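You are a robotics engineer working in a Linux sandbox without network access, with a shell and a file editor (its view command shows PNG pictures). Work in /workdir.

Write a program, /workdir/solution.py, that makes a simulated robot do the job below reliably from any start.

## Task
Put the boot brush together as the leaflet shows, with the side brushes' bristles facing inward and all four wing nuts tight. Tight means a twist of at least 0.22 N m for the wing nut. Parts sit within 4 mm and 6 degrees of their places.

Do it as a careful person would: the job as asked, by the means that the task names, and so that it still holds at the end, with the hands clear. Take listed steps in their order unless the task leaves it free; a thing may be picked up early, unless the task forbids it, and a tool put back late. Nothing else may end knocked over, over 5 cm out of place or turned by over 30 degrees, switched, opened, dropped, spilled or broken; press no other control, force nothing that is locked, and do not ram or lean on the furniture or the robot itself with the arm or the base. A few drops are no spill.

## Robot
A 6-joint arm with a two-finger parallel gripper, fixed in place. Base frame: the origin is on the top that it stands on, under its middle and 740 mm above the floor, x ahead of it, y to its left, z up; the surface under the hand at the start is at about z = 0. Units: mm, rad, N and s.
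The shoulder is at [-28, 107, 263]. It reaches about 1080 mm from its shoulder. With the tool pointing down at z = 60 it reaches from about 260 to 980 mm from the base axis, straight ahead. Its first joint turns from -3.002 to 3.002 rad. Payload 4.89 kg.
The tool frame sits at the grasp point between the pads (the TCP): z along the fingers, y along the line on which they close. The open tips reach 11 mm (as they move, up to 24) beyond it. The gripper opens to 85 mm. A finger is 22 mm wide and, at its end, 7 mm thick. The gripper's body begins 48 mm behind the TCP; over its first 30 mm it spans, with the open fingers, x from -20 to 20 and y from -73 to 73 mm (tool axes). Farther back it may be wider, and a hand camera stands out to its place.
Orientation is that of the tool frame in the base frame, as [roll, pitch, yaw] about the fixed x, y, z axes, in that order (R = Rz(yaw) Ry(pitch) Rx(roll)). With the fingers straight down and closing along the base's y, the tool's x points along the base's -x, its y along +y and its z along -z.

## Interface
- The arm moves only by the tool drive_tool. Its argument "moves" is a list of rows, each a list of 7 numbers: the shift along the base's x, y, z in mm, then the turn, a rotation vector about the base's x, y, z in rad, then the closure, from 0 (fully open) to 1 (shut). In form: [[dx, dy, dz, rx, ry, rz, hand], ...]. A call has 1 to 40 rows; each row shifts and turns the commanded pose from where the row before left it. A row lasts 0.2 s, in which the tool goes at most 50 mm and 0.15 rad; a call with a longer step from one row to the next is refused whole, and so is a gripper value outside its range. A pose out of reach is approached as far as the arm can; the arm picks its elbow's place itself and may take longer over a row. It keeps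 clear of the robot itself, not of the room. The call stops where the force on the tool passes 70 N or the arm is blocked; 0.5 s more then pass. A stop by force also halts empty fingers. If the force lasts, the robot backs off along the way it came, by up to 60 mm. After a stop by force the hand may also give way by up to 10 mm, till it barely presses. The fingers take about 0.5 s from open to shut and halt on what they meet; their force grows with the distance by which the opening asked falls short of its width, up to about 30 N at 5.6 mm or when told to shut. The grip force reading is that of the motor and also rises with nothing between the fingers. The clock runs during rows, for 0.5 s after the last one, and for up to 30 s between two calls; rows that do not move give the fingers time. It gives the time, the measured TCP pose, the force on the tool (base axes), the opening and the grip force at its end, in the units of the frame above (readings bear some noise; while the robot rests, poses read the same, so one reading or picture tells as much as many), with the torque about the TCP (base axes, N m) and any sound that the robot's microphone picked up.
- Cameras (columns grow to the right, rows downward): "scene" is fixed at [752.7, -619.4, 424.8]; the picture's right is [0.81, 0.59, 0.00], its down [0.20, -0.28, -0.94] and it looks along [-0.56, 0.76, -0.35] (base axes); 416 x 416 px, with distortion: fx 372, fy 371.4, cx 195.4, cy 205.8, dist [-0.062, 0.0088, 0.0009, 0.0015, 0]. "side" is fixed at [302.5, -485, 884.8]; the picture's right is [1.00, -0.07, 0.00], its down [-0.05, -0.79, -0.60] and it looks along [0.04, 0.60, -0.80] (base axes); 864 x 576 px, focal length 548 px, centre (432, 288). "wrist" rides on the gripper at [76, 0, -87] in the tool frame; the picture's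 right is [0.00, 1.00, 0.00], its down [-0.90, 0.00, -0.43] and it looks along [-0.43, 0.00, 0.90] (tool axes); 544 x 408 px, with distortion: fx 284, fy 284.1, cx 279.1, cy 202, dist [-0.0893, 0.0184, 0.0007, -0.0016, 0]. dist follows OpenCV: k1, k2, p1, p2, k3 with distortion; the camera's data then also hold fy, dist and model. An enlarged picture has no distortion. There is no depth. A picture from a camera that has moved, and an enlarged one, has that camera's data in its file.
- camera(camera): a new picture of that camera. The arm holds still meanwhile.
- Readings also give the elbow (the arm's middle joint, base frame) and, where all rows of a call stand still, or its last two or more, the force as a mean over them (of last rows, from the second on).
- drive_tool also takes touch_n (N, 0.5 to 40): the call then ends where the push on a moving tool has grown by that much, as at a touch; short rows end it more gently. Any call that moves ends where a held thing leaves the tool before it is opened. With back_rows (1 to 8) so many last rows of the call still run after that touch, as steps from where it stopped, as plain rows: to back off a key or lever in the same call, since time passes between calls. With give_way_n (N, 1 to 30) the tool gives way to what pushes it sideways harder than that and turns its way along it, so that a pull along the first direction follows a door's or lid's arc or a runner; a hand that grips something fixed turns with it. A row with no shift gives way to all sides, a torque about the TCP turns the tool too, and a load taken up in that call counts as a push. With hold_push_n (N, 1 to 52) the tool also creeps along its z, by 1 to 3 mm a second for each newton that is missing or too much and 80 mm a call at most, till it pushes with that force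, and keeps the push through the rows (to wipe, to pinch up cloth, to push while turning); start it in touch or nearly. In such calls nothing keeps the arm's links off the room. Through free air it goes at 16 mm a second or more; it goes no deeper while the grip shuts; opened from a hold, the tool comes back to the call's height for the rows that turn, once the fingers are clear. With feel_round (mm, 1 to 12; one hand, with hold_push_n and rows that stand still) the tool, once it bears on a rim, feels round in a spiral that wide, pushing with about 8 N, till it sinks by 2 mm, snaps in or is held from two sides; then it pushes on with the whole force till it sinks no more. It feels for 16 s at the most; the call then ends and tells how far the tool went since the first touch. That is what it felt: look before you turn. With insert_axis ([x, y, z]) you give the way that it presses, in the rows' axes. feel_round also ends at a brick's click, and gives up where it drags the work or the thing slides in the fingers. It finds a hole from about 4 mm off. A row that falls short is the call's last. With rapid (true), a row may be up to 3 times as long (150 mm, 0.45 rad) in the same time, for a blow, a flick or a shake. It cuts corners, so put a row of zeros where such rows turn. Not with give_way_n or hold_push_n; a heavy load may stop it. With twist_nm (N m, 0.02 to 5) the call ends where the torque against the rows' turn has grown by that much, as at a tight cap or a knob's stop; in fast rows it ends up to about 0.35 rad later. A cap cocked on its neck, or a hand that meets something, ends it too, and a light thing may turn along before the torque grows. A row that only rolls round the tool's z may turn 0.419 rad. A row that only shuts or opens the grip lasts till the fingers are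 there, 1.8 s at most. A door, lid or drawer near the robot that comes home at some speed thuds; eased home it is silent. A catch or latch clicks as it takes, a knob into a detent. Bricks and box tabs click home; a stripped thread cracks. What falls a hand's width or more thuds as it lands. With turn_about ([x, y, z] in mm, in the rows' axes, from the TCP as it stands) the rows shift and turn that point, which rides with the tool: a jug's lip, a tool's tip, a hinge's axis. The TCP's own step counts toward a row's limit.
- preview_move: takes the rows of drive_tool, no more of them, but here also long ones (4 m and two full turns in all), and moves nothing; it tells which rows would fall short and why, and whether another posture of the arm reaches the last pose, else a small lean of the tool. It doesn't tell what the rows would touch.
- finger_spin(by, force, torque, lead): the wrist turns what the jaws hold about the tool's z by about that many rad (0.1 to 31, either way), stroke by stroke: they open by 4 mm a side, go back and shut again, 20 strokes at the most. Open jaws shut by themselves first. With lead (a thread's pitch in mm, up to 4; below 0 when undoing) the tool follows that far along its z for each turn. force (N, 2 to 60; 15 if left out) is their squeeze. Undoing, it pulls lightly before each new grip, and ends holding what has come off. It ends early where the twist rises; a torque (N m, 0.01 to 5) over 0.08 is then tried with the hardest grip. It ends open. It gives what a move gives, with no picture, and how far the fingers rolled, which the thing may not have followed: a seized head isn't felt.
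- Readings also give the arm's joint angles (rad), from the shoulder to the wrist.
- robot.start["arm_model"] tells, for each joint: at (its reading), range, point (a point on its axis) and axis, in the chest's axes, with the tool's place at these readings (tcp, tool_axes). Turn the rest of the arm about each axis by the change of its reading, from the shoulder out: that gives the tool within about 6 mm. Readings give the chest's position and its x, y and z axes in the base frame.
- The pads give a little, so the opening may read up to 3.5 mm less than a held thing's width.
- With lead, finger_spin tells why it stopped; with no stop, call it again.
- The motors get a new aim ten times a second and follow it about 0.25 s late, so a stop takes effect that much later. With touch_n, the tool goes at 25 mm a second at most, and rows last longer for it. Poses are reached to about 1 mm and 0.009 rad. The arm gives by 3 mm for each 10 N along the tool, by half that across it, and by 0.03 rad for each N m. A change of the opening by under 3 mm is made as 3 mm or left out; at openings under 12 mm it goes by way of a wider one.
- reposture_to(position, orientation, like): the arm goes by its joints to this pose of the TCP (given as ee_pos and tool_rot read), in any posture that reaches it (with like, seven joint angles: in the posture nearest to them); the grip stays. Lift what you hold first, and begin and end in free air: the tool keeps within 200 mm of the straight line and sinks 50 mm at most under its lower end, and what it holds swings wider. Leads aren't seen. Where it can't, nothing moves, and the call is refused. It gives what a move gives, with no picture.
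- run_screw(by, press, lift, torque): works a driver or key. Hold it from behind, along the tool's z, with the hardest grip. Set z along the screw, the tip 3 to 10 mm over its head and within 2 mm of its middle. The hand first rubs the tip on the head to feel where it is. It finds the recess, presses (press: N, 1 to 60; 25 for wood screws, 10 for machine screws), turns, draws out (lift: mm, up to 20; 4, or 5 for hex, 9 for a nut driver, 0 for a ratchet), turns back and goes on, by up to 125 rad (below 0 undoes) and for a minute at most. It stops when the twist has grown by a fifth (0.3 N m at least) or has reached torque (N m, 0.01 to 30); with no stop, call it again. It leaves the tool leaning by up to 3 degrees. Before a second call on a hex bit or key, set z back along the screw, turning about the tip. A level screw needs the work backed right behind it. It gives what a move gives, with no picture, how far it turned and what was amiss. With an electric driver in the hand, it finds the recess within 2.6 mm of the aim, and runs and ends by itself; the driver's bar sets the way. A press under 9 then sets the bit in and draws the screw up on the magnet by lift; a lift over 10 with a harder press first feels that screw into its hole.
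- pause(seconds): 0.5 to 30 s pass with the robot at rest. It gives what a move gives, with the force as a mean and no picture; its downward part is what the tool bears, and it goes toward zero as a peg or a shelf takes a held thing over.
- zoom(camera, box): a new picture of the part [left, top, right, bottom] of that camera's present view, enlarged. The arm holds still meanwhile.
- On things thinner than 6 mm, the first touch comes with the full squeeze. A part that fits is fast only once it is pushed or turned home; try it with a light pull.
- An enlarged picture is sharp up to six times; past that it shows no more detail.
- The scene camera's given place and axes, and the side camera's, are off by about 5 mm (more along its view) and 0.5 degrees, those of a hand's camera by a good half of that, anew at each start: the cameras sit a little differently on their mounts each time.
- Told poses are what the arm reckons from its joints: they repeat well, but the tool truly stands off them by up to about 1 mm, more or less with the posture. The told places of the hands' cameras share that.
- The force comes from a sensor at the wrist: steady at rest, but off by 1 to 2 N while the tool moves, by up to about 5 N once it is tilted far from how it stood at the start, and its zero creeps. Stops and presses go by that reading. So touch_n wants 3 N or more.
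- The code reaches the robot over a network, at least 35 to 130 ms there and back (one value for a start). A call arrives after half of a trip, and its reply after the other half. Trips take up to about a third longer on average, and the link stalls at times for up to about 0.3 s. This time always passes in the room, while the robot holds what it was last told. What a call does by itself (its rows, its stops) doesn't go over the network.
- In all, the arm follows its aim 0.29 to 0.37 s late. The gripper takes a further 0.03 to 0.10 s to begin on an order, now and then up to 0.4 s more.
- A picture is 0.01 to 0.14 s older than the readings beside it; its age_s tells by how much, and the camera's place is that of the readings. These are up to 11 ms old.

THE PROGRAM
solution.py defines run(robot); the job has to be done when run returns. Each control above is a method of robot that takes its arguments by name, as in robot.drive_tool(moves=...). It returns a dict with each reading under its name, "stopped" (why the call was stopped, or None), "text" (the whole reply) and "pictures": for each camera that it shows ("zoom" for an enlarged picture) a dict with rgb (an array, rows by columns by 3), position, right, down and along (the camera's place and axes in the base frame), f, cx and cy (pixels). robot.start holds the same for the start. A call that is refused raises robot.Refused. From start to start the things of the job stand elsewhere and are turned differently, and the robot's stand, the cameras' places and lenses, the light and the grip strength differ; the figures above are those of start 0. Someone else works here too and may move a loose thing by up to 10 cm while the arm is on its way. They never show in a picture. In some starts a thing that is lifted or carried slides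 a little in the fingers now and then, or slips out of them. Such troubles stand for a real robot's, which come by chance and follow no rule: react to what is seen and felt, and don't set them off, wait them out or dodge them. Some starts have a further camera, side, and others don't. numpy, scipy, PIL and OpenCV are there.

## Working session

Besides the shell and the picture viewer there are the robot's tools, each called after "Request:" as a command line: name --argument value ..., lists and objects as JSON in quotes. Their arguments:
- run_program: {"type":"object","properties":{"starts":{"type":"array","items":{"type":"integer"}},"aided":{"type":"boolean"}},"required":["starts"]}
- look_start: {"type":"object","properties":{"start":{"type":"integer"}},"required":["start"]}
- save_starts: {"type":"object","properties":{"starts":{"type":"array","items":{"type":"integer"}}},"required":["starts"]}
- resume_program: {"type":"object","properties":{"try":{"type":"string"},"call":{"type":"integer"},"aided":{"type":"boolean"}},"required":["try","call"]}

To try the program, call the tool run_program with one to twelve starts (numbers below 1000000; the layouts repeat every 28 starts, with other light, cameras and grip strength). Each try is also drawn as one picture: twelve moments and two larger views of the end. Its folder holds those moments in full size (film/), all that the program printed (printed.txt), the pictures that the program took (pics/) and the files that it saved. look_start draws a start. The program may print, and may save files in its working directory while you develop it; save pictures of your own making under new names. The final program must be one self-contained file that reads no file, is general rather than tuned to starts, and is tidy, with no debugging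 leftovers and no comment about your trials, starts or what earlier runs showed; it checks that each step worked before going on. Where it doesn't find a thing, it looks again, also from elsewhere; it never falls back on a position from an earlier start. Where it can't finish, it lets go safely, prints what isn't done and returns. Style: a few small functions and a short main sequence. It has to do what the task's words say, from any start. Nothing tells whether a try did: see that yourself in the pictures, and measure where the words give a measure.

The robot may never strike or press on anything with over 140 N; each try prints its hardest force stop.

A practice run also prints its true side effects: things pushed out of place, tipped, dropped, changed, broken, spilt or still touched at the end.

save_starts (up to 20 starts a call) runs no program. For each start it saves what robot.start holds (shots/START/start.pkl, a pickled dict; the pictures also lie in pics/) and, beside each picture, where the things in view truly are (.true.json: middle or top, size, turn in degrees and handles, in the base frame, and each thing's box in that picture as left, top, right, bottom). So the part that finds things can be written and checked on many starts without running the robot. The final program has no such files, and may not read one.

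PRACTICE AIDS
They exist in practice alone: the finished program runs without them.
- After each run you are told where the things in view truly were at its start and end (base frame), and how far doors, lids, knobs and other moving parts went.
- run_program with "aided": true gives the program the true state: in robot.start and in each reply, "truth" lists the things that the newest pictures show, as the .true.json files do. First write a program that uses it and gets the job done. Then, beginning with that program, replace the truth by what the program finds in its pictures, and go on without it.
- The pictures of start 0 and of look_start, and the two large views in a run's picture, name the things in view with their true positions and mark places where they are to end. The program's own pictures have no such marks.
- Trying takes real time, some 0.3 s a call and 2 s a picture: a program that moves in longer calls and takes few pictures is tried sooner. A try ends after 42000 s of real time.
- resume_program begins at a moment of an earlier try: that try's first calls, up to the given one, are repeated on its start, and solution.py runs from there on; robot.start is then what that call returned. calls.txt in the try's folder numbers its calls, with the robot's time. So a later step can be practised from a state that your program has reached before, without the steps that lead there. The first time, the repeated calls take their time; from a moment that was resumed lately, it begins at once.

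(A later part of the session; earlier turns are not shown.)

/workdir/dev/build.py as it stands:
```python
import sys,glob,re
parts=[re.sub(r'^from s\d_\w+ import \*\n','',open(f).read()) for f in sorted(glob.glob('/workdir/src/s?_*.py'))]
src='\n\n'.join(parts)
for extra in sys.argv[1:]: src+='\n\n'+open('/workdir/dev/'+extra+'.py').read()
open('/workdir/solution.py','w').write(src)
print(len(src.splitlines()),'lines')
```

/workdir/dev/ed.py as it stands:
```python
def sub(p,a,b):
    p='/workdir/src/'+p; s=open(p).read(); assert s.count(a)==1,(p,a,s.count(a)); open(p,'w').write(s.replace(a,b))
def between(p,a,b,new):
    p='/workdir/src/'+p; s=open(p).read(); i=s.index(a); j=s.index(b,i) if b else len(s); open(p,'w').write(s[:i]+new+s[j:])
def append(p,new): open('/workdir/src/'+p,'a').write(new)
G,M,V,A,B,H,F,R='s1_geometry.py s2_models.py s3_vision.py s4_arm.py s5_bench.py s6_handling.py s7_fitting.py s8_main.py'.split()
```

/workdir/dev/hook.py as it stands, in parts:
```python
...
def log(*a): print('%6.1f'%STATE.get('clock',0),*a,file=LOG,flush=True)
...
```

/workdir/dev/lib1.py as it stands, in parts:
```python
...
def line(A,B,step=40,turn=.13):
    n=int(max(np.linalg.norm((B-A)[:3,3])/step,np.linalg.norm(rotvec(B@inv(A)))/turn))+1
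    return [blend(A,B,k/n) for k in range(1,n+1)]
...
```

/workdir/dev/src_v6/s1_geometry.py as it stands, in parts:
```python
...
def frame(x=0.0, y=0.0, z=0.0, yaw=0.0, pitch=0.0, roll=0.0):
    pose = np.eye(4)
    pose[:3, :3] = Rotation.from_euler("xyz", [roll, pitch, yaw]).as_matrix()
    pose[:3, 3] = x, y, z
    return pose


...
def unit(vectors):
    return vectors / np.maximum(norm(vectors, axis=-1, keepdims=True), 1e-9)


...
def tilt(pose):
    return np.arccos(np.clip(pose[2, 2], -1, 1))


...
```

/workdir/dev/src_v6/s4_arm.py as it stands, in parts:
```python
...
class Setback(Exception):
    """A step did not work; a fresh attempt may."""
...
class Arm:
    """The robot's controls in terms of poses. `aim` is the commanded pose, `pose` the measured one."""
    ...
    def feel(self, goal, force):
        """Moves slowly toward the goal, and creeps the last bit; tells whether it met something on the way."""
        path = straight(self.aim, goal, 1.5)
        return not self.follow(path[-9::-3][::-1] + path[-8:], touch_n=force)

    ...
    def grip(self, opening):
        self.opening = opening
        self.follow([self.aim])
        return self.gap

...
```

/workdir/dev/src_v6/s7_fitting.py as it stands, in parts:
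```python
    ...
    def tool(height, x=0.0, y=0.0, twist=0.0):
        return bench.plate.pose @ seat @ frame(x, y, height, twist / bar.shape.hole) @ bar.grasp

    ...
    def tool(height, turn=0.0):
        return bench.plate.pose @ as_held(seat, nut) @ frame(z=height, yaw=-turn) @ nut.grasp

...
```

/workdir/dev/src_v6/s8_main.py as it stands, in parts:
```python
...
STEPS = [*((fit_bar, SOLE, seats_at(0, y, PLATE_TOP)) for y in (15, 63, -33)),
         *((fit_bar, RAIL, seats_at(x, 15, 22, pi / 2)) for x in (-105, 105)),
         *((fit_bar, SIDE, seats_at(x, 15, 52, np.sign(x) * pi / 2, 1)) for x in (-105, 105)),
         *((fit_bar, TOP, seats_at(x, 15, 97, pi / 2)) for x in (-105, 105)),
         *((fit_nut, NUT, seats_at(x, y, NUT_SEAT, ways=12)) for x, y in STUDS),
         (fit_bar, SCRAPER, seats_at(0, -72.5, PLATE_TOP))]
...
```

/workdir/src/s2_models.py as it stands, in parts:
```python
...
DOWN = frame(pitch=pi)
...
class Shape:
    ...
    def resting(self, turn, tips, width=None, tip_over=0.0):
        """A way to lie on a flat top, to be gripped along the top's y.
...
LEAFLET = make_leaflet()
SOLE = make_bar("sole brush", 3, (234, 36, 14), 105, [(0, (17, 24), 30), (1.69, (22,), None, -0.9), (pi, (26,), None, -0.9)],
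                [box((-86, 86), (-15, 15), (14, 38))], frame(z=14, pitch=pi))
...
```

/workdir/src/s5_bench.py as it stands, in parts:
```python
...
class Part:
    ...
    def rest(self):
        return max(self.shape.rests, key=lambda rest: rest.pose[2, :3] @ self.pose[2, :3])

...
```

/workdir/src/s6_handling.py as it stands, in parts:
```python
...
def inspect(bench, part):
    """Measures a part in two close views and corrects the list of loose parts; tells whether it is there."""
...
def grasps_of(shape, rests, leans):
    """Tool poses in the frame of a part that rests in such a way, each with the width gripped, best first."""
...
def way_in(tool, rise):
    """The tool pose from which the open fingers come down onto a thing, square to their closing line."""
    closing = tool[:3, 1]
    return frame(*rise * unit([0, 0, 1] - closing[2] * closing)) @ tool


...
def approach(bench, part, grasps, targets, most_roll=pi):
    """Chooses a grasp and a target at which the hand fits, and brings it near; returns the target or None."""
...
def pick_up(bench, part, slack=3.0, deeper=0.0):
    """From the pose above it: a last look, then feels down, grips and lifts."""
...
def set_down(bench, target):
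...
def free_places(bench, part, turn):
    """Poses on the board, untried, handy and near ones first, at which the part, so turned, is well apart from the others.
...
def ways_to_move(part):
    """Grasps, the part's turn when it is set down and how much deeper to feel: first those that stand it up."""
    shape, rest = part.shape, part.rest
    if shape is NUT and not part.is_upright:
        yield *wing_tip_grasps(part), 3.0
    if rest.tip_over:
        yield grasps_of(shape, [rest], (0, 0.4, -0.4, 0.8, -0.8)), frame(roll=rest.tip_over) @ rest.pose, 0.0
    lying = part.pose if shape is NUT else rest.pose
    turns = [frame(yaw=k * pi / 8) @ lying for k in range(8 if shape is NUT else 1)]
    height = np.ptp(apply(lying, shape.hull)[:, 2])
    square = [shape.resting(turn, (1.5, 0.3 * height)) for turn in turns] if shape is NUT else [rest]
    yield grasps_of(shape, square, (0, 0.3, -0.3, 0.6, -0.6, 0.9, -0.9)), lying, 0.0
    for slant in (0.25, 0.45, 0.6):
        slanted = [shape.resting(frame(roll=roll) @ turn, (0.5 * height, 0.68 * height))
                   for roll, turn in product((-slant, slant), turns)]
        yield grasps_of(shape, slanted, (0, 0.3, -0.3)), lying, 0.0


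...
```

Request:
run_program --starts '[196,200,207]'

```text
start 196: the program ran to its end; ended at 564 s after 314 calls; force stops 0; side effects: none; picture: runs/034_start196/film.png
truly, at the start (base frame, mm): mud scraper bar middle [456.0, -25.0, 29.0], turned -45.0 degrees; sole brush middle [224.0, 125.0, 28.0], turned -45.0 degrees; sole brush middle [41.0, 288.0, 28.0], turned -45.0 degrees; sole brush middle [387.0, -139.0, 26.0], turned -90.0 degrees; spacer rail middle [216.0, 385.0, 24.0], turned -45.0 degrees; side brush middle [159.0, 442.0, 32.0], turned -45.0 degrees; top bar middle [160.0, 529.0, 15.0], turned -46.0 degrees; spacer rail middle [484.0, 117.0, 24.0], turned -45.0 degrees; side brush middle [541.0, 60.0, 32.0], turned 135.0 degrees; top bar middle [610.0, -28.0, 15.0], turned -44.0 degrees; wing nut middle [14.0, 417.0, 19.0], turned 45.0 degrees; wing nut middle [53.0, 378.0, 19.0], turned 45.0 degrees; wing nut middle [92.0, 339.0, 19.0], turned 45.0 degrees; wing nut middle [131.0, 301.0, 19.0], turned 45.0 degrees
truly, at the end (base frame, mm): mud scraper bar middle [456.0, -25.0, 29.0], turned -45.0 degrees; sole brush middle [224.0, 125.0, 28.0], turned -45.0 degrees; sole brush middle [41.0, 288.0, 28.0], turned -45.0 degrees; sole brush middle [463.0, -96.0, 26.0], turned -50.0 degrees; spacer rail middle [216.0, 385.0, 24.0], turned -45.0 degrees; side brush middle [159.0, 442.0, 32.0], turned -45.0 degrees; top bar middle [160.0, 529.0, 15.0], turned -46.0 degrees; spacer rail middle [484.0, 117.0, 24.0], turned -45.0 degrees; side brush middle [585.0, 53.0, 32.0], turned -46.0 degrees; top bar middle [610.0, -28.0, 15.0], turned -44.0 degrees; wing nut middle [14.0, 417.0, 19.0], turned 45.0 degrees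; wing nut middle [53.0, 378.0, 19.0], turned 45.0 degrees; wing nut middle [92.0, 339.0, 19.0], turned 45.0 degrees; wing nut middle [131.0, 301.0, 19.0], turned 45.0 degrees; pink baby bottle middle [481.0, -49.0, -149.0], turned -45.0 degrees; pink bottle cap middle [424.0, -106.0, -178.0], turned -45.0 degrees
1.05 side(292,49,-2.3|-135|90) r1 side(305,56,0.2|-91|0) r0
cannot tip side brush -1.05
Setback: a move ended early (stopped in row 2: the held thing left the tool; the commanded pose is now the measured one)
real 1293 s, cpu 453 s, sim 564 s, 87 pictures

start 200: the program ran to its end; ended at 839 s after 468 calls; force stops 0; side effects: none; picture: runs/034_start200/film.png
truly, at the start (base frame, mm): mud scraper bar middle [349.0, -160.0, 20.0], turned 145.0 degrees; sole brush middle [224.0, 125.0, 28.0], turned -45.0 degrees; sole brush middle [41.0, 288.0, 28.0], turned -45.0 degrees; sole brush middle [387.0, -58.0, 28.0], turned -45.0 degrees; spacer rail middle [216.0, 385.0, 24.0], turned -45.0 degrees; side brush middle [159.0, 442.0, 32.0], turned -45.0 degrees; top bar middle [103.0, 498.0, 15.0], turned -45.0 degrees; spacer rail middle [484.0, 117.0, 24.0], turned -45.0 degrees; side brush middle [541.0, 60.0, 32.0], turned 135.0 degrees; top bar middle [591.0, -31.0, 15.0], turned -59.0 degrees; wing nut middle [33.0, 389.0, 18.0], turned -17.0 degrees; wing nut middle [178.0, 562.0, 8.0], turned -29.0 degrees; wing nut middle [92.0, 339.0, 19.0], turned 45.0 degrees; wing nut middle [122.0, 305.0, 18.0], turned -83.0 degrees; boot brush plate middle [329.0, 230.0, 67.0], turned -45.0 degrees; blue work board middle [301.0, 201.0, 5.0], turned -45.0 degrees
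truly, at the end (base frame, mm): mud scraper bar middle [349.0, -160.0, 20.0], turned 145.0 degrees; sole brush middle [224.0, 125.0, 28.0], turned -45.0 degrees; sole brush middle [41.0, 288.0, 28.0], turned -45.0 degrees; sole brush middle [431.0, -120.0, 26.0], turned 135.0 degrees; spacer rail middle [216.0, 385.0, 24.0], turned -45.0 degrees; side brush middle [522.0, 76.0, 48.0], turned -93.0 degrees; top bar middle [103.0, 498.0, 15.0], turned -45.0 degrees; spacer rail middle [484.0, 117.0, 24.0], turned -44.0 degrees; side brush middle [495.0, 27.0, 36.0], turned -78.0 degrees; top bar middle [591.0, -31.0, 15.0], turned -59.0 degrees; wing nut middle [36.0, 388.0, 17.0], turned -17.0 degrees; wing nut middle [178.0, 562.0, 8.0], turned -29.0 degrees; wing nut middle [92.0, 339.0, 19.0], turned 45.0 degrees; wing nut middle [121.0, 308.0, 17.0], turned -83.0 degrees; pink baby bottle middle [481.0, -50.0, -149.0], turned -45.0 degrees; boot brush plate middle [329.0, 230.0, 67.0], turned -45.0 degrees
1.05 side(254,10,-1.7|89|89) r1 side(279,-45,-0.0|-135|32)? r0
-1.05 side(245,28,1.3|-134|17) r0
1.1 sole(334,-162,-0.7|47|95) r1 sole(318,-175,-0.4|0|96) r1 sole(322,-174,-1.7|0|96) r1 sole(321,-174,-1.9|0|96) r1
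real 1803 s, cpu 656 s, sim 839 s, 118 pictures

start 207: the program ran to its end; ended at 374 s after 215 calls; force stops 0; side effects: none; picture: runs/034_start207/film.png
truly, at the start (base frame, mm): mud scraper bar middle [456.0, -25.0, 29.0], turned -45.0 degrees; sole brush middle [224.0, 125.0, 28.0], turned -45.0 degrees; sole brush middle [41.0, 288.0, 28.0], turned -45.0 degrees; sole brush middle [385.0, -109.0, 27.0], turned -55.0 degrees; spacer rail middle [204.0, 378.0, 24.0], turned 137.0 degrees; side brush middle [159.0, 442.0, 32.0], turned -45.0 degrees; top bar middle [103.0, 498.0, 15.0], turned -45.0 degrees; spacer rail middle [484.0, 129.0, 24.0], turned -40.0 degrees; side brush middle [541.0, 60.0, 32.0], turned 135.0 degrees; top bar middle [617.0, 13.0, 15.0], turned 152.0 degrees; wing nut middle [-62.0, 316.0, 8.0], turned -111.0 degrees; wing nut middle [42.0, 419.0, 18.0], turned -37.0 degrees; wing nut middle [92.0, 339.0, 19.0], turned 45.0 degrees; wing nut middle [131.0, 300.0, 19.0], turned 45.0 degrees
truly, at the end (base frame, mm): mud scraper bar middle [456.0, -25.0, 29.0], turned -45.0 degrees; sole brush middle [224.0, 125.0, 28.0], turned -45.0 degrees; sole brush middle [41.0, 288.0, 28.0], turned -45.0 degrees; sole brush middle [379.0, -110.0, 26.0], turned -55.0 degrees; spacer rail middle [204.0, 378.0, 24.0], turned 137.0 degrees; side brush middle [159.0, 442.0, 32.0], turned -45.0 degrees; top bar middle [103.0, 498.0, 15.0], turned -45.0 degrees; spacer rail middle [484.0, 129.0, 24.0], turned -40.0 degrees; side brush middle [538.0, 74.0, 36.0], turned 40.0 degrees; top bar middle [617.0, 13.0, 15.0], turned 152.0 degrees; wing nut middle [-62.0, 316.0, 8.0], turned -111.0 degrees; wing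 nut middle [44.0, 417.0, 17.0], turned -37.0 degrees; wing nut middle [92.0, 339.0, 19.0], turned 45.0 degrees; wing nut middle [131.0, 300.0, 19.0], turned 45.0 degrees; blue work board middle [301.0, 201.0, 5.0], turned -45.0 degrees; boot brush plate middle [329.0, 230.0, 67.0], turned -45.0 degrees
Setback: the side brush has moved
cannot tip side brush -1.05
Setback: a move ended early (stopped in row 2: the held thing left the tool; the commanded pose is now the measured one)
real 820 s, cpu 278 s, sim 374 s, 60 pictures
```

```bash
cd /workdir; grep -v "^ *[0-9.]* fit \(plate\|leaflet\)" runs/034_start200/log.txt | grep -v free_hand | cut -c1-190 | sed 's#/test/persist.*##' | tail -n +2 | head -70
```

```text
  93.8 INSPECT side(271,30,-0.1|89|0) shots 24
 104.3 fit side brush [26] q 0.93 d [-0.18  0.09  0.   -0.    0.01  0.02] ['pick_up', 'test']
 110.3 #66 drive_tool {'touch_n': 5} ->  [540.5, 59.6, 58.5] F [-0.2, -0.5, -0.3] M [0.06, -0.02, 0.01] gap 70.0  pick_up
 126.5 #77 drive_tool {'touch_n': 4} -> stopped in row 15: the force on the tool changed [520.4, 52.0, 57.1] F [-1.8, -0.8, -1.0] M [0.07, 0.04, -0.27] gap 53.6  set_down
 131.6 #80 drive_tool {'touch_n': 15} ->  [535.2, 36.6, 70.9] F [-1.4, -0.9, -1.6] M [0.12, -0.01, -0.22] gap 58.9  let_go/set_down
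 198.4 SURVEY shots 27 cpu 150 side(-271,30,0.1|-90|0) side(254,10,-0.1|-90|91)
 234.4 INSPECT side(254,10,-1.7|89|89) shots 49
 245.1 fit side brush [51] q 0.66 d [ 0.08 -0.    0.17 -0.    0.37  0.  ] ['pick_up', 'rearrange']
 251.1 #146 drive_tool {'touch_n': 5} ->  [515.6, 55.8, 46.8] F [-0.3, -0.1, -0.2] M [0.0, -0.02, 0.02] gap 60.8  pick_up/rearrange/rearrange
 272.1 #157 drive_tool {'touch_n': 4} -> stopped in row 16: the force on the tool changed [494.6, -11.7, 48.0] F [0.1, -2.0, 0.4] M [0.16, 0.11, -0.05] gap 45.2  set_down/rearrange/rearrange
 277.2 #160 drive_tool {'touch_n': 15} ->  [494.9, -33.0, 62.9] F [0.1, -1.4, -0.4] M [0.11, 0.01, -0.05] gap 50.4  let_go/set_down/rearrange/rearrange
 278.2 REARRANGE side(254,10,-1.7|89|89) True gap 45.2 -> side(279,-45,-0.0|-135|32)
 285.1 INSPECT-FAILED side(279,-45,-0.0|-135|32) shots 52
 299.8 INSPECT side(-271,30,-0.4|-90|0) shots 54
 314.8 fit side brush [56] q 0.91 d [ 0.16  0.04  0.   -0.01 -0.01  0.03] ['pick_up', 'test']
 320.9 #184 drive_tool {'touch_n': 5} ->  [159.0, 441.5, 55.5] F [-0.3, 0.2, -0.2] M [-0.05, -0.04, 0.02] gap 70.4  pick_up
 348.0 #199 drive_tool {'touch_n': 4} -> stopped in row 3: the force on the tool changed  [524.5, 50.9, 104.8] F [-1.3, 0.6, 2.4] M [0.11, 0.09, -0.33] gap 53.6  set_down
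 353.3 #202 drive_tool {'touch_n': 15} ->  [539.7, 33.3, 118.6] F [-2.3, -0.7, -1.3] M [0.05, -0.1, -0.3] gap 58.9  let_go/set_down
 421.5 SURVEY shots 57 cpu 155 side(244,29,-0.3|-134|19) side(-260,-159,33.2|179|89)
 456.2 INSPECT side(245,28,1.3|-134|17) shots 79
 471.0 INSPECT sole(245,-162,-0.2|179|0) shots 81
 484.8 fit sole brush [83] q 0.85 d [ 0.02 -0.2   0.   -0.   -0.    0.02] ['pick_up', 'test']
 491.6 #278 drive_tool {'touch_n': 5} ->  [386.7, -61.2, 58.5] F [-0.2, -0.1, 0.0] M [0.0, -0.02, 0.02] gap 45.5  pick_up
 511.4 #290 drive_tool {'touch_n': 4} -> stopped in row 17: the force on the tool changed [445.1, -136.4, 46.3] F [0.6, -2.0, 0.6] M [0.11, 0.09, -0.04] gap 30.1  set_down
 517.1 #293 drive_tool {'touch_n': 15} ->  [444.8, -158.5, 59.7] F [0.0, -2.3, -0.7] M [0.17, 0.01, -0.06] gap 35.3  let_go/set_down
 587.1 SURVEY shots 84 cpu 173 sole(0,-148,-0.3|0|0) sole(332,-163,-0.2|47|96) sole(-245,-162,-0.1|0|0)
 626.7 INSPECT sole(334,-162,-0.7|47|95) shots 106
 641.7 fit sole brush [108] q 0.85 d [ 0.01 -0.01  0.01 -0.03  0.03  0.  ] ['pick_up', 'rearrange']
 647.7 #359 drive_tool {'touch_n': 5} ->  [449.0, -123.5, 55.0] F [-0.5, 0.0, 0.0] M [-0.02, -0.08, 0.03] gap 58.0  pick_up/rearrange/rearrange
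 667.1 #372 drive_tool {'touch_n': 4} -> stopped in row 15: the force on the tool changed [458.5, -93.1, 53.1] F [-2.3, 1.0, -0.8] M [-0.2, -0.02, 0.3] gap 38.0  set_down/rearrange/rearrange
 672.2 #375 drive_tool {'touch_n': 15} ->  [471.9, -79.4, 70.2] F [-1.9, 1.4, -1.6] M [-0.29, -0.11, 0.28] gap 43.2  let_go/set_down/rearrange/rearrange
 673.1 REARRANGE sole(334,-162,-0.7|47|95) True gap 38.3 -> sole(320,-161,0.0|0|45)
 680.9 INSPECT sole(318,-175,-0.4|0|96) shots 109
 700.3 fit sole brush [111] q 0.86 d [ 0.01 -0.01 -0.04 -0.03 -0.06  0.01] ['pick_up', 'rearrange']
 706.4 #390 drive_tool {'touch_n': 5} ->  [429.3, -121.9, 52.6] F [-0.8, -0.3, -0.4] M [0.03, -0.11, 0.02] gap 58.0  pick_up/rearrange/rearrange
 723.3 #402 drive_tool {'touch_n': 4} -> stopped in row 15: the force on the tool changed [460.2, -92.8, 52.0] F [-2.5, 0.9, -0.6] M [-0.2, -0.1, 0.33] gap 38.3  set_down/rearrange/rearrange
 728.9 #405 drive_tool {'touch_n': 15} ->  [473.6, -79.0, 68.7] F [-2.6, 0.8, -1.9] M [-0.26, -0.13, 0.28] gap 43.2  let_go/set_down/rearrange/rearrange
 729.8 REARRANGE sole(318,-175,-0.4|0|96) True gap 38.3 -> sole(320,-161,0.0|0|45)
 737.5 INSPECT sole(322,-174,-1.7|0|96) shots 112
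 750.9 fit sole brush [114] q 0.92 d [ 0.01 -0.03 -0.26 -0.01  0.01  0.  ] ['pick_up', 'rearrange']
 757.0 #420 drive_tool {'touch_n': 5} ->  [431.5, -122.7, 50.8] F [-0.7, -0.5, -0.5] M [0.05, -0.1, 0.02] gap 58.3  pick_up/rearrange/rearrange
 772.6 #431 drive_tool {'touch_n': 4} -> stopped in row 15: the force on the tool changed [459.2, -93.0, 51.0] F [-2.4, 0.8, -1.1] M [-0.18, -0.03, 0.34] gap 38.3  set_down/rearrange/rearran
 777.6 #434 drive_tool {'touch_n': 15} ->  [473.1, -79.0, 68.1] F [-2.0, 0.7, -1.5] M [-0.23, -0.11, 0.23] gap 43.6  let_go/set_down/rearrange/rearrange
 778.6 REARRANGE sole(322,-174,-1.7|0|96) True gap 38.3 -> sole(320,-161,-0.0|0|45)
 786.4 INSPECT sole(321,-174,-1.9|0|96) shots 115
 800.0 fit sole brush [117] q 0.92 d [-0.   -0.03 -0.22 -0.01  0.02 -0.  ] ['pick_up', 'rearrange']
 806.1 #449 drive_tool {'touch_n': 5} ->  [430.1, -121.8, 51.1] F [-0.5, -1.1, -0.5] M [0.14, -0.06, 0.02] gap 57.6  pick_up/rearrange/rearrange
 823.0 #461 drive_tool {'touch_n': 4} -> stopped in row 15: the force on the tool changed [458.4, -92.4, 51.2] F [-2.0, 1.0, -0.9] M [-0.21, -0.06, 0.29] gap 38.3  set_down/rearrange/rearran
 828.1 #464 drive_tool {'touch_n': 15} ->  [472.1, -78.6, 68.1] F [-2.1, 0.8, -1.8] M [-0.26, -0.09, 0.25] gap 43.2  let_go/set_down/rearrange/rearrange
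 829.1 REARRANGE sole(321,-174,-1.9|0|96) True gap 38.3 -> sole(320,-161,0.0|0|45)
```

```bash
cd /workdir; grep -v "^ *[0-9.]* fit \(plate\|leaflet\)" runs/034_start207/log.txt | grep -v free_hand | cut -c1-190 | sed 's#/test/persist.*##' | tail -n +2 | head -20; grep -h REARRANGE runs/0[0-3]*/log.txt | grep -v wing | cut -c8-140 | head -40
```

```text
  93.6 INSPECT side(271,30,-0.1|89|0) shots 24
 103.7 fit side brush [26] q 0.84 d [ 0.16  0.11  0.   -0.    0.01  0.12] ['pick_up', 'test']
 108.7 #65 drive_tool {'touch_n': 5} ->  [540.3, 60.0, 56.9] F [0.1, -0.2, -0.4] M [0.05, 0.01, 0.0] gap 69.9  pick_up
 126.1 #77 drive_tool {'touch_n': 4} -> stopped in row 14: the force on the tool changed [520.1, 51.2, 56.3] F [-2.2, 0.5, -4.1] M [0.39, 0.23, -0.19] gap 53.6  set_down
 131.1 #80 drive_tool {'touch_n': 15} ->  [534.8, 35.3, 70.2] F [-2.3, 0.7, -5.0] M [0.39, 0.27, -0.19] gap 58.9  let_go/set_down
 197.3 SURVEY shots 27 cpu 149 side(-271,30,-0.9|-90|2) side(255,10,-0.8|90|90)
 238.0 INSPECT side(254,10,-1.8|90|90) shots 49
 248.8 fit side brush [51] q 0.64 d [ 0.5   0.   -0.3   0.    0.24  0.  ] ['pick_up', 'rearrange']
 255.5 #147 drive_tool {'touch_n': 5} ->  [496.4, 37.6, 48.9] F [-0.5, -0.8, -0.5] M [0.13, -0.09, 0.01] gap 60.9  pick_up/rearrange/rearrange
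 274.9 #158 drive_tool {'touch_n': 4} -> stopped in row 17: the force on the tool changed [579.2, 100.9, 48.0] F [-0.7, -0.2, -4.3] M [0.05, 0.41, -0.07] gap 45.2  set_down/rearrange/rearran
 279.9 #161 drive_tool {'touch_n': 15} ->  [600.4, 99.8, 62.9] F [-0.9, 0.1, -5.0] M [-0.01, 0.43, -0.02] gap 49.9  let_go/set_down/rearrange/rearrange
 280.8 REARRANGE side(254,10,-1.8|90|90) True gap 45.2 -> side(280,59,0.0|-44|32)
 288.3 INSPECT side(259,39,-5.4|-45|84) shots 52
 298.4 fit side brush [54] q 0.31 d [ 0.19 -0.03  0.29  0.    0.47  0.04] ['pick_up', 'rearrange']
 298.4 SETBACK the side brush has moved pick_up/rearrange/rearrange
 313.6 INSPECT side(-272,30,-1.8|-90|2) shots 55
 330.9 INSPECT sole(279,-199,-8.9|170|11) shots 57
 344.8 fit sole brush [59] q 0.69 d [0.22 0.16 0.02 0.   0.   0.03] ['pick_up', 'test']
 351.7 #200 drive_tool {'touch_n': 5} ->  [380.5, -113.0, 49.8] F [-1.1, -0.3, -0.2] M [0.08, -0.12, -0.02] gap 46.1  pick_up
 364.1 #211 drive_tool {} -> stopped in row 2: the held thing left the tool;  [372.5, -118.3, 98.8] F [-0.9, -0.4, -0.8] M [0.08, -0.12, -0.04] gap 0.0  lift/pick_up
REARRANGE False gap None cpu 1
REARRANGE False gap None cpu 1
REARRANGE True gap 40.5 cpu 0
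REARRANGE False gap None cpu 2
REARRANGE False gap None cpu 2
REARRANGE sole(30,-154,1.5|5|97) True gap 37.6 -> sole(80,-150,0.0|-179|38)
REARRANGE sole(0,-148,0.1|0|0) False gap None -> sole(0,-148,0.1|0|0)
REARRANGE sole(0,-148,0.1|0|0) False gap None -> sole(0,-148,0.1|0|0)
REARRANGE sole(-1,-129,-0.0|179|0) True gap 30.0 -> sole(0,30,46.0|-89|0)
REARRANGE spac(-203,28,-0.2|-110|90) True gap 30.1 -> spac(320,-155,0.0|0|90)
REARRANGE spac(320,-155,-1.6|0|90) True gap 30.1 -> spac(40,-155,0.0|-179|35)
REARRANGE sole(-2,-35,5.5|179|88) True gap 37.6 -> sole(1,30,46.0|-89|38)
REARRANGE sole(-32,28,45.5|-90|90) True gap 38.4 -> sole(-1,30,46.0|89|38)
REARRANGE sole(31,32,45.9|91|91) True gap 38.4 -> sole(-1,30,46.0|90|38)
REARRANGE sole(31,31,45.2|88|91) True gap 38.4 -> sole(-1,30,46.0|90|38)
REARRANGE sole(32,31,46.6|92|90) True gap 38.0 -> sole(-1,30,46.0|89|38)
REARRANGE sole(33,31,46.8|89|91) True gap 38.0 -> sole(-1,30,46.0|89|38)
REARRANGE sole(27,29,47.3|89|97) True gap 37.6 -> sole(-1,30,46.0|89|38)
REARRANGE sole(63,-117,-0.3|-169|109) True gap 38.7 -> sole(0,30,46.0|90|179)
REARRANGE sole(1,30,44.8|-86|179) True gap 36.1 -> sole(6,30,46.0|89|128)
REARRANGE sole(-10,31,45.5|90|90) True gap 38.5 -> sole(5,30,46.0|89|38)
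REARRANGE sole(30,30,44.6|90|90) True gap 38.5 -> sole(6,30,46.0|89|38)
REARRANGE side(292,49,-2.3|-135|90) True gap 44.9 -> side(283,59,0.0|-90|33)
REARRANGE sole(319,-177,1.9|-2|89) True gap 38.6 -> sole(319,-151,0.0|179|45)
REARRANGE side(254,10,-1.7|89|89) True gap 45.2 -> side(279,-45,-0.0|-135|32)
REARRANGE sole(334,-162,-0.7|47|95) True gap 38.3 -> sole(320,-161,0.0|0|45)
REARRANGE sole(318,-175,-0.4|0|96) True gap 38.3 -> sole(320,-161,0.0|0|45)
REARRANGE sole(322,-174,-1.7|0|96) True gap 38.3 -> sole(320,-161,-0.0|0|45)
REARRANGE sole(321,-174,-1.9|0|96) True gap 38.3 -> sole(320,-161,0.0|0|45)
REARRANGE side(254,10,-1.8|90|90) True gap 45.2 -> side(280,59,0.0|-44|32)
```

```bash
cd /workdir; sed -n '155,161p;370,377p' runs/034_start200/calls.txt | cut -c1-150; cat > dev/e20.py <<'EOF'
def experiment(robot):
    arm=Arm(robot); arm.opening=0; w=arm.gap; name='sole brush' if w<41 else 'side brush'
    def tell(tag):
        r=robot.camera(camera='wrist'); ts=[t for t in r['truth'] if t['name']==name]
        if not ts: r=robot.camera(camera='scene'); ts=[t for t in r['truth'] if t['name']==name]
        t=min(ts,key=lambda t:norm(np.array(t['centre'])-arm.pose[:3,3])); print(tag,'gap',arm.gap,np.round(t['centre'],1),'tilt',t['tilt'],'foot',t['foot_top_z'])
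    print('hand lean',np.degrees(tilt(arm.pose@DOWN))); tell('held')
    arm.grip(w+5); tell('open')
    for k in range(7):
        arm.feel(way_in(arm.aim,6),15); tell(k)
EOF
python3 dev/build.py hook e20
```

```text
155 260.0 s preview_move
156 268.4 s drive_tool
157 272.1 s drive_tool
158 273.1 s drive_tool
159 274.3 s drive_tool
160 277.2 s drive_tool
161 278.2 s drive_tool
370 659.1 s preview_move
371 663.5 s drive_tool
372 667.1 s drive_tool
373 668.0 s drive_tool
374 669.2 s drive_tool
375 672.2 s drive_tool
376 673.1 s drive_tool
377 673.3 s preview_move
1523 lines
```

Request:
resume_program --try "034_start200" --call 373 --aided true

```text
start 200: the program ran to its end; ended at 683 s after 17 calls; force stops 0; side effects: none; picture: runs/035_start200/film.png
truly, at the start (base frame, mm): mud scraper bar middle [349.0, -160.0, 20.0], turned 145.0 degrees; sole brush middle [224.0, 125.0, 28.0], turned -45.0 degrees; sole brush middle [41.0, 288.0, 28.0], turned -45.0 degrees; sole brush middle [387.0, -58.0, 28.0], turned -45.0 degrees; spacer rail middle [216.0, 385.0, 24.0], turned -45.0 degrees; side brush middle [159.0, 442.0, 32.0], turned -45.0 degrees; top bar middle [103.0, 498.0, 15.0], turned -45.0 degrees; spacer rail middle [484.0, 117.0, 24.0], turned -45.0 degrees; side brush middle [541.0, 60.0, 32.0], turned 135.0 degrees; top bar middle [591.0, -31.0, 15.0], turned -59.0 degrees; wing nut middle [33.0, 389.0, 18.0], turned -17.0 degrees; wing nut middle [178.0, 562.0, 8.0], turned -29.0 degrees; wing nut middle [92.0, 339.0, 19.0], turned 45.0 degrees; wing nut middle [122.0, 305.0, 18.0], turned -83.0 degrees; boot brush plate middle [329.0, 230.0, 67.0], turned -45.0 degrees; blue work board middle [301.0, 201.0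, 5.0], turned -45.0 degrees
truly, at the end (base frame, mm): mud scraper bar middle [349.0, -160.0, 20.0], turned 145.0 degrees; sole brush middle [224.0, 125.0, 28.0], turned -45.0 degrees; sole brush middle [41.0, 288.0, 28.0], turned -45.0 degrees; sole brush middle [429.0, -121.0, 26.0], turned 136.0 degrees; spacer rail middle [216.0, 385.0, 24.0], turned -45.0 degrees; side brush middle [522.0, 76.0, 48.0], turned -92.0 degrees; top bar middle [103.0, 498.0, 15.0], turned -45.0 degrees; spacer rail middle [484.0, 117.0, 24.0], turned -44.0 degrees; side brush middle [495.0, 27.0, 36.0], turned -79.0 degrees; top bar middle [591.0, -31.0, 15.0], turned -59.0 degrees; wing nut middle [36.0, 388.0, 17.0], turned -17.0 degrees; wing nut middle [178.0, 562.0, 8.0], turned -29.0 degrees; wing nut middle [92.0, 339.0, 19.0], turned 45.0 degrees; wing nut middle [121.0, 308.0, 17.0], turned -83.0 degrees; pink baby bottle middle [481.0, -50.0, -149.0], turned -45.0 degrees; pink bottle cap middle [424.0, -106.0, -178.0], turned -45.0 degrees
hand lean 51.48556655215636
held gap 38.0 [ 442. -107.   37.] tilt 45 foot [10.0, 63.0]
open gap 43.2 [ 429. -121.   26.] tilt 97 foot [6.0, 47.0]
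0 gap 43.2 [ 429. -121.   26.] tilt 97 foot [6.0, 47.0]
1 gap 43.2 [ 429. -121.   26.] tilt 97 foot [6.0, 47.0]
2 gap 43.2 [ 429. -121.   26.] tilt 97 foot [6.0, 47.0]
3 gap 43.2 [ 429. -121.   26.] tilt 97 foot [6.0, 47.0]
4 gap 43.2 [ 429. -121.   26.] tilt 97 foot [6.0, 47.0]
5 gap 43.2 [ 429. -121.   26.] tilt 97 foot [6.0, 47.0]
6 gap 43.2 [ 429. -121.   26.] tilt 97 foot [6.0, 47.0]
real 20 s, cpu 2 s, sim 682 s, 0 pictures
```

Request:
resume_program --try "034_start200" --call 158 --aided true

```text
start 200: the program ran to its end; ended at 288 s after 17 calls; force stops 0; side effects: none; picture: runs/036_start200/film.png
truly, at the start (base frame, mm): mud scraper bar middle [349.0, -160.0, 20.0], turned 145.0 degrees; sole brush middle [224.0, 125.0, 28.0], turned -45.0 degrees; sole brush middle [41.0, 288.0, 28.0], turned -45.0 degrees; sole brush middle [387.0, -58.0, 28.0], turned -45.0 degrees; spacer rail middle [216.0, 385.0, 24.0], turned -45.0 degrees; side brush middle [159.0, 442.0, 32.0], turned -45.0 degrees; top bar middle [103.0, 498.0, 15.0], turned -45.0 degrees; spacer rail middle [484.0, 117.0, 24.0], turned -45.0 degrees; side brush middle [541.0, 60.0, 32.0], turned 135.0 degrees; top bar middle [591.0, -31.0, 15.0], turned -59.0 degrees; wing nut middle [33.0, 389.0, 18.0], turned -17.0 degrees; wing nut middle [178.0, 562.0, 8.0], turned -29.0 degrees; wing nut middle [92.0, 339.0, 19.0], turned 45.0 degrees; wing nut middle [122.0, 305.0, 18.0], turned -83.0 degrees; boot brush plate middle [329.0, 230.0, 67.0], turned -45.0 degrees; blue work board middle [301.0, 201.0, 5.0], turned -45.0 degrees
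truly, at the end (base frame, mm): mud scraper bar middle [349.0, -160.0, 20.0], turned 145.0 degrees; sole brush middle [224.0, 125.0, 28.0], turned -45.0 degrees; sole brush middle [41.0, 288.0, 28.0], turned -45.0 degrees; sole brush middle [387.0, -58.0, 28.0], turned -45.0 degrees; spacer rail middle [216.0, 385.0, 24.0], turned -45.0 degrees; side brush middle [159.0, 442.0, 32.0], turned -45.0 degrees; top bar middle [103.0, 498.0, 15.0], turned -45.0 degrees; spacer rail middle [484.0, 117.0, 24.0], turned -45.0 degrees; side brush middle [495.0, 28.0, 36.0], turned 47.0 degrees; top bar middle [591.0, -31.0, 15.0], turned -59.0 degrees; wing nut middle [36.0, 388.0, 17.0], turned -17.0 degrees; wing nut middle [178.0, 562.0, 8.0], turned -29.0 degrees; wing nut middle [92.0, 339.0, 19.0], turned 45.0 degrees; wing nut middle [121.0, 308.0, 17.0], turned -83.0 degrees; pink baby bottle middle [481.0, -50.0, -149.0], turned -45.0 degrees; pink bottle cap middle [424.0, -106.0, -178.0], turned -45.0 degrees
hand lean 57.388516568076
held gap 45.2 [495.  -4.  44.] tilt 33 foot [10.0, 78.0]
open gap 50.4 [495.   2.  44.] tilt 43 foot [9.0, 78.0]
0 gap 50.4 [495.   2.  44.] tilt 43 foot [9.0, 78.0]
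1 gap 50.4 [495.   1.  44.] tilt 42 foot [9.0, 78.0]
2 gap 50.4 [495.   1.  44.] tilt 42 foot [9.0, 78.0]
3 gap 50.4 [495.   1.  44.] tilt 42 foot [9.0, 78.0]
4 gap 50.4 [495.  28.  36.] tilt 90 foot [9.0, 63.0]
5 gap 50.4 [495.  28.  36.] tilt 90 foot [9.0, 63.0]
6 gap 50.4 [495.  28.  36.] tilt 90 foot [9.0, 63.0]
real 33 s, cpu 1 s, sim 288 s, 0 pictures
```

```bash
cd /workdir/dev; cat > p41.py <<'EOF'
from ed import *
sub(H,'''    """The tool pose from which the open fingers come down onto a thing, square to their closing line."""
    closing = tool[:3, 1]
    return frame(*rise * unit([0, 0, 1] - closing[2] * closing)) @ tool
''','''    """The tool pose from which the open fingers come to a thing: down square to their closing line, or level if that is steep."""
    closing, fingers = tool[:3, 1], tool[:3, 2]
    return frame(*rise * unit([0, 0, 1] - closing[2] * closing if abs(closing[2]) < 0.75 else fingers * [-1, -1, 0])) @ tool
''')
sub(H,'''        yield grasps_of(shape, [rest], (0, 0.4, -0.4, 0.8, -0.8)), frame(roll=rest.tip_over) @ rest.pose, 0.0
''','''        flush = shape.resting(rest.pose.round(), rest.tips)
        yield grasps_of(shape, [flush], (0, 0.4, -0.4, 0.8, -0.8)), frame(roll=rest.tip_over) @ flush.pose, 0.0
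''')
sub(M,'(1.69, (22,), None, -0.9)','(1.69, (23,), None, -1.03)')
EOF
python3 p41.py; cat build.py; ls e*.py; grep -l "state" e*.py | tail -3; cat e18.py | head -30
```

```text
import sys,glob,re
parts=[re.sub(r'^from s\d_\w+ import \*\n','',open(f).read()) for f in sorted(glob.glob('/workdir/src/s?_*.py'))]
src='\n\n'.join(parts)
for extra in sys.argv[1:]: src+='\n\n'+open('/workdir/dev/'+extra+'.py').read()
open('/workdir/solution.py','w').write(src)
print(len(src.splitlines()),'lines')
e1.py
e10.py
e11.py
e12.py
e13.py
e14.py
e15.py
e16.py
e17.py
e18.py
e19.py
e2.py
e20.py
e3.py
e4.py
e5.py
e6.py
e7.py
e8.py
e9.py
ed.py
e6.py
def experiment(robot):
    b=Bench(robot)
    calibrate(b,find_plate(b))
    spots = ((-290, 90), (-290, -70), (-290, -230), (0, -150), (0, 30), (290, 90), (290, -70), (290, -230), (270, -360))
    for x,y in spots:
        p=apply(b.board,[x,y,20]); b.view_from_above(p,290,heading_of(b.board)+pi/2,pi); b.look(); b.look(p,2)
    dump(b,'survey6.pkl')
```

```bash
cd /workdir; cat > dev/e21.py <<'EOF'
TIPS={0:1.15,3:1.0,5:1.05,6:-1.0,13:0.8}
_do=do_step
def do_step(b,setbacks):
    k=len(b.fitted)
    if k in TIPS and not setbacks:
        roll=TIPS.pop(k); shape=STEPS[k][1]
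        for part in [p for p in b.loose if p.shape is shape]:
            if not inspect(b,part): continue
            places=[t for t in free_places(b,part,frame(roll=roll)) if t[2,3]<70]
            target=approach(b,part,grasps_of(shape,shape.rests[:1],(0,))[:14],places[:120])
            if target is not None:
                pick_up(b,part); set_down(b,target); log('TIPPED',shape.name,roll); raise Setback('tipped %s'%shape.name)
        print('cannot tip',shape.name,roll)
    _do(b,setbacks)
EOF
python3 dev/build.py hook e21
```

```text
1528 lines
```

Request:
run_program --starts '[196,207,214]'

```text
start 196: the program ran to its end; ended at 2424 s after 1362 calls; force stops 0; side effects: none; picture: runs/037_start196/film.png
truly, at the start (base frame, mm): mud scraper bar middle [456.0, -25.0, 29.0], turned -45.0 degrees; sole brush middle [224.0, 125.0, 28.0], turned -45.0 degrees; sole brush middle [41.0, 288.0, 28.0], turned -45.0 degrees; sole brush middle [387.0, -139.0, 26.0], turned -90.0 degrees; spacer rail middle [216.0, 385.0, 24.0], turned -45.0 degrees; side brush middle [159.0, 442.0, 32.0], turned -45.0 degrees; top bar middle [160.0, 529.0, 15.0], turned -46.0 degrees; spacer rail middle [484.0, 117.0, 24.0], turned -45.0 degrees; side brush middle [541.0, 60.0, 32.0], turned 135.0 degrees; top bar middle [610.0, -28.0, 15.0], turned -44.0 degrees; wing nut middle [14.0, 417.0, 19.0], turned 45.0 degrees; wing nut middle [53.0, 378.0, 19.0], turned 45.0 degrees; wing nut middle [92.0, 339.0, 19.0], turned 45.0 degrees; wing nut middle [131.0, 301.0, 19.0], turned 45.0 degrees
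truly, at the end (base frame, mm): mud scraper bar middle [278.0, 178.0, 37.0], turned 135.0 degrees; sole brush middle [340.0, 239.0, 36.0], turned -45.0 degrees; sole brush middle [374.0, 274.0, 36.0], turned 135.0 degrees; sole brush middle [306.0, 206.0, 36.0], turned 135.0 degrees; spacer rail middle [266.0, 313.0, 46.0], turned -45.0 degrees; side brush middle [276.0, 304.0, 83.0], turned -45.0 degrees; top bar middle [266.0, 314.0, 112.0], turned -45.0 degrees; spacer rail middle [414.0, 165.0, 46.0], turned -44.0 degrees; side brush middle [404.0, 176.0, 83.0], turned 136.0 degrees; top bar middle [415.0, 165.0, 112.0], turned -45.0 degrees; wing nut middle [448.0, 199.0, 128.0], turned 3.0 degrees; wing nut middle [381.0, 131.0, 128.0], turned -168.0 degrees; wing nut middle [300.0, 348.0, 128.0], turned -126.0 degrees; wing nut middle [232.0, 280.0, 128.0], turned 39.0 degrees; boot brush plate middle [330.0, 229.0, 67.0], turned -45.0 degrees; blue work board middle [301.0, 201.0, 5.0], turned -45.0 degrees
Setback: tipped sole brush
Setback: a move ended early (stopped in row 2: the held thing left the tool; the commanded pose is now the measured one)
Setback: tipped side brush
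cannot tip side brush -1.0
Setback: the fingers missed the side brush
Setback: tipped mud scraper bar
The boot brush is assembled.
real 4693 s, cpu 1180 s, sim 2424 s, 236 pictures

start 207: the program ran to its end; ended at 3144 s after 1807 calls; force stops 0; side effects: none; picture: runs/037_start207/film.png
truly, at the start (base frame, mm): mud scraper bar middle [456.0, -25.0, 29.0], turned -45.0 degrees; sole brush middle [224.0, 125.0, 28.0], turned -45.0 degrees; sole brush middle [41.0, 288.0, 28.0], turned -45.0 degrees; sole brush middle [385.0, -109.0, 27.0], turned -55.0 degrees; spacer rail middle [204.0, 378.0, 24.0], turned 137.0 degrees; side brush middle [159.0, 442.0, 32.0], turned -45.0 degrees; top bar middle [103.0, 498.0, 15.0], turned -45.0 degrees; spacer rail middle [484.0, 129.0, 24.0], turned -40.0 degrees; side brush middle [541.0, 60.0, 32.0], turned 135.0 degrees; top bar middle [617.0, 13.0, 15.0], turned 152.0 degrees; wing nut middle [-62.0, 316.0, 8.0], turned -111.0 degrees; wing nut middle [42.0, 419.0, 18.0], turned -37.0 degrees; wing nut middle [92.0, 339.0, 19.0], turned 45.0 degrees; wing nut middle [131.0, 300.0, 19.0], turned 45.0 degrees
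truly, at the end (base frame, mm): mud scraper bar middle [278.0, 179.0, 37.0], turned 135.0 degrees; sole brush middle [339.0, 240.0, 36.0], turned -45.0 degrees; sole brush middle [374.0, 274.0, 36.0], turned -45.0 degrees; sole brush middle [306.0, 207.0, 36.0], turned 135.0 degrees; spacer rail middle [266.0, 316.0, 46.0], turned 135.0 degrees; side brush middle [276.0, 304.0, 83.0], turned -46.0 degrees; top bar middle [266.0, 316.0, 112.0], turned -45.0 degrees; spacer rail middle [413.0, 166.0, 46.0], turned -45.0 degrees; side brush middle [403.0, 176.0, 83.0], turned 135.0 degrees; top bar middle [414.0, 166.0, 112.0], turned 135.0 degrees; wing nut middle [447.0, 200.0, 128.0], turned -167.0 degrees; wing nut middle [379.0, 132.0, 128.0], turned -168.0 degrees; wing nut middle [300.0, 349.0, 128.0], turned -139.0 degrees; wing nut middle [231.0, 282.0, 128.0], turned 50.0 degrees; boot brush plate middle [329.0, 230.0, 67.0], turned -45.0 degrees; blue work board middle [300.0, 201.0, 5.0], turned -45.0 degrees
Setback: tipped sole brush
Setback: the sole brush has moved
Setback: tipped spacer rail
Setback: no spacer rail can be taken
Setback: tipped side brush
Setback: the side brush has moved
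cannot tip side brush -1.0
Setback: tipped mud scraper bar
The boot brush is assembled.
real 6182 s, cpu 1741 s, sim 3144 s, 324 pictures

start 214: the program ran to its end; ended at 2451 s after 1686 calls; force stops 0; side effects: none; picture: runs/037_start214/film.png
truly, at the start (base frame, mm): mud scraper bar middle [116.0, -296.0, 20.0], turned 110.0 degrees; sole brush middle [247.0, -70.0, 28.0], turned -90.0 degrees; sole brush middle [233.0, 175.0, 28.0], turned -90.0 degrees; sole brush middle [252.0, -322.0, 28.0], turned -90.0 degrees; spacer rail middle [425.0, 120.0, 24.0], turned -90.0 degrees; side brush middle [425.0, 200.0, 32.0], turned -90.0 degrees; top bar middle [462.0, 268.0, 15.0], turned -102.0 degrees; spacer rail middle [425.0, -260.0, 24.0], turned -90.0 degrees; side brush middle [425.0, -340.0, 32.0], turned 90.0 degrees; top bar middle [425.0, -420.0, 15.0], turned -90.0 degrees; wing nut middle [321.0, 262.0, 18.0], turned -2.0 degrees; wing nut middle [305.0, 230.0, 19.0], turned 0.0 degrees; wing nut middle [305.0, 175.0, 19.0], turned 0.0 degrees; wing nut middle [305.0, 120.0, 19.0], turned 0.0 degrees; boot brush leaflet middle [627.0, -73.0, 133.0], turned -89.0 degrees; folded green t-shirt middle [877.0, 193.0, 36.0], turned 91.0 degrees
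truly, at the end (base frame, mm): mud scraper bar middle [322.0, -70.0, 37.0], turned 90.0 degrees; sole brush middle [410.0, -71.0, 36.0], turned 90.0 degrees; sole brush middle [361.0, -70.0, 36.0], turned 90.0 degrees; sole brush middle [458.0, -70.0, 36.0], turned 90.0 degrees; spacer rail middle [410.0, 34.0, 46.0], turned -90.0 degrees; side brush middle [410.0, 20.0, 83.0], turned -90.0 degrees; top bar middle [411.0, 34.0, 112.0], turned -91.0 degrees; spacer rail middle [410.0, -175.0, 46.0], turned -90.0 degrees; side brush middle [411.0, -160.0, 83.0], turned 90.0 degrees; top bar middle [410.0, -175.0, 112.0], turned -90.0 degrees; wing nut middle [458.0, -175.0, 128.0], turned 149.0 degrees; wing nut middle [362.0, -175.0, 128.0], turned -62.0 degrees; wing nut middle [458.0, 35.0, 128.0], turned 177.0 degrees; wing nut middle [362.0, 35.0, 128.0], turned -32.0 degrees; boot brush plate middle [395.0, -70.0, 67.0], turned -90.0 degrees; blue work board middle [354.0, -70.0, 5.0], turned -90.0 degrees
Setback: tipped sole brush
Setback: the sole brush has moved
Setback: tipped spacer rail
Setback: tipped side brush
cannot tip side brush -1.0
cannot tip mud scraper bar 0.8
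The boot brush is assembled.
real 4598 s, cpu 1040 s, sim 2450 s, 221 pictures
```

```bash
cd /workdir; for s in 196 207 214; do echo == $s; grep -E "REARR|INSPECT|SETBACK|TIPPED|PUSH" runs/037_start$s/log.txt | grep -v "wing\|top \|SETBACK tipped" | cut -c1-110 | sed 's# [a-z_]*/[a-z_]*/.*##' | awk '/TIPPED/{n=9} n>0{print; n--}'; done
```

```text
== 196
 154.8 TIPPED sole brush 1.15
 265.9 INSPECT sole(0,-148,0.2|0|0) shots 49
 327.2 INSPECT sole(-244,-163,0.1|-179|0) shots 54
 396.1 INSPECT sole(321,-168,-1.8|0|96) shots 59
 455.4 REARRANGE sole(321,-168,-1.8|0|96) True gap 37.4 -> sole(320,-151,0.0|-179|30)
 462.4 INSPECT sole(321,-170,0.1|-179|0) shots 62
 530.4 INSPECT spac(190,32,-0.2|90|0) shots 67
 555.8 SETBACK a move ended early (stopped in row 2: the held thing left the tool; the commanded pose is now t
 662.5 INSPECT spac(-191,30,-0.8|89|0) shots 92
 811.1 TIPPED side brush 1.05
 916.3 INSPECT side(-272,31,-0.1|-90|0) shots 127
 993.9 INSPECT side(373,-268,-7.5|89|88) shots 132
1012.5 INSPECT side(374,-269,-7.8|89|88) shots 134
1045.9 SETBACK the fingers missed the side brush
1148.3 INSPECT side(279,-175,-0.4|-179|90) shots 159
1205.8 REARRANGE side(279,-175,-0.4|-179|90) True gap 44.9 -> side(240,59,0.0|-135|32)
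1213.0 INSPECT side(254,43,-0.0|-135|0) shots 162
2125.0 INSPECT mud (271,-90,-0.6|-179|0) shots 203
2179.7 TIPPED mud scraper bar 0.8
2286.6 INSPECT mud (277,-113,-1.4|0|90) shots 228
2358.2 REARRANGE mud (277,-113,-1.4|0|90) True gap 40.2 -> mud (105,15,109.0|-179|0)
2364.5 INSPECT mud (107,14,107.9|-179|0) shots 231
== 207
 167.8 TIPPED sole brush 1.15
 284.4 INSPECT sole(0,-148,0.2|0|0) shots 51
 345.4 INSPECT sole(-245,-162,-0.1|0|0) shots 56
 358.5 SETBACK the sole brush has moved
 485.8 INSPECT sole(-202,-140,0.1|0|0) shots 81
 546.8 INSPECT sole(281,-166,-2.7|0|98) shots 86
 597.5 REARRANGE sole(281,-166,-2.7|0|98) True gap 37.7 -> sole(280,-150,-0.0|-179|30)
 604.6 INSPECT sole(280,-168,0.2|-179|0) shots 89
 678.4 INSPECT spac(181,39,-0.1|94|0) shots 94
 716.9 TIPPED spacer rail 1.0
 830.0 INSPECT spac(-193,17,-0.5|91|0) shots 119
 886.1 INSPECT spac(279,-167,-3.0|-179|90) shots 124
 944.1 REARRANGE spac(279,-167,-3.0|-179|90) True gap 29.9 -> spac(279,-156,-0.0|179|35)
 951.2 INSPECT spac(278,-144,-1.7|-1|89) shots 127
 993.4 REARRANGE spac(278,-144,-1.7|-1|89) True gap 29.9 -> spac(279,-156,0.0|179|35)
1000.5 INSPECT spac(279,-112,8.0|179|83) shots 130
1000.5 REARRANGE spac(279,-112,8.0|179|83) False gap 29.9 -> spac(279,-112,8.0|179|83)
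1009.4 INSPECT spac(277,-112,7.2|179|83) shots 132
1538.5 TIPPED side brush 1.05
1646.3 INSPECT side(-21,58,39.5|-179|89) shots 211
1663.0 SETBACK the side brush has moved
1762.6 INSPECT side(-272,30,-0.9|-90|1) shots 236
1835.2 INSPECT side(280,-174,-1.1|179|89) shots 241
1849.8 INSPECT side(281,-174,-1.1|179|89) shots 243
1904.5 REARRANGE side(281,-174,-1.1|179|89) True gap 44.7 -> side(240,60,-0.0|-135|32)
1911.6 INSPECT side(254,42,0.1|-136|0) shots 246
2845.2 INSPECT mud (271,-89,-0.4|-179|0) shots 291
2897.2 TIPPED mud scraper bar 0.8
3005.5 INSPECT mud (280,-110,-1.9|0|90) shots 316
3074.4 REARRANGE mud (280,-110,-1.9|0|90) True gap 40.0 -> mud (105,15,109.0|-179|0)
3080.7 INSPECT mud (105,13,108.5|-179|0) shots 319
== 214
 197.8 TIPPED sole brush 1.15
 323.3 INSPECT sole(0,-148,0.2|179|0) shots 53
 391.6 INSPECT sole(252,-143,0.1|-179|0) shots 58
 456.6 INSPECT sole(-319,-164,-1.8|0|97) shots 63
 523.3 REARRANGE sole(-319,-164,-1.8|0|97) True gap 37.6 -> sole(-320,-155,0.0|179|31)
 531.2 INSPECT sole(-318,-169,0.1|179|0) shots 66
 545.7 SETBACK the sole brush has moved
 662.5 INSPECT sole(-246,-130,0.3|-177|0) shots 91
 728.8 INSPECT spac(190,30,-0.3|89|0) shots 96
 767.5 TIPPED spacer rail 1.0
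 879.8 INSPECT spac(-190,30,-0.7|89|0) shots 121
 938.1 INSPECT spac(211,-156,-1.5|88|90) shots 126
 978.8 REARRANGE spac(211,-156,-1.5|88|90) True gap 30.1 -> spac(199,-156,0.0|-90|35)
 986.5 INSPECT spac(211,-157,-0.8|-91|0) shots 129
1045.8 INSPECT side(272,31,0.3|90|0) shots 134
1091.5 TIPPED side brush 1.05
1198.9 INSPECT side(-271,30,0.1|-90|0) shots 159
1273.6 INSPECT side(255,-100,-0.3|89|90) shots 164
1284.7 INSPECT side(254,-100,-1.2|89|90) shots 166
1331.1 REARRANGE side(254,-100,-1.2|89|90) True gap 44.8 -> side(239,-100,0.0|-89|33)
1338.8 INSPECT side(262,-100,0.4|-90|0) shots 169
2260.3 INSPECT mud (228,-277,-10.5|-159|0) shots 214
2400.3 INSPECT mud (229,-278,-9.2|-159|0) shots 216
```

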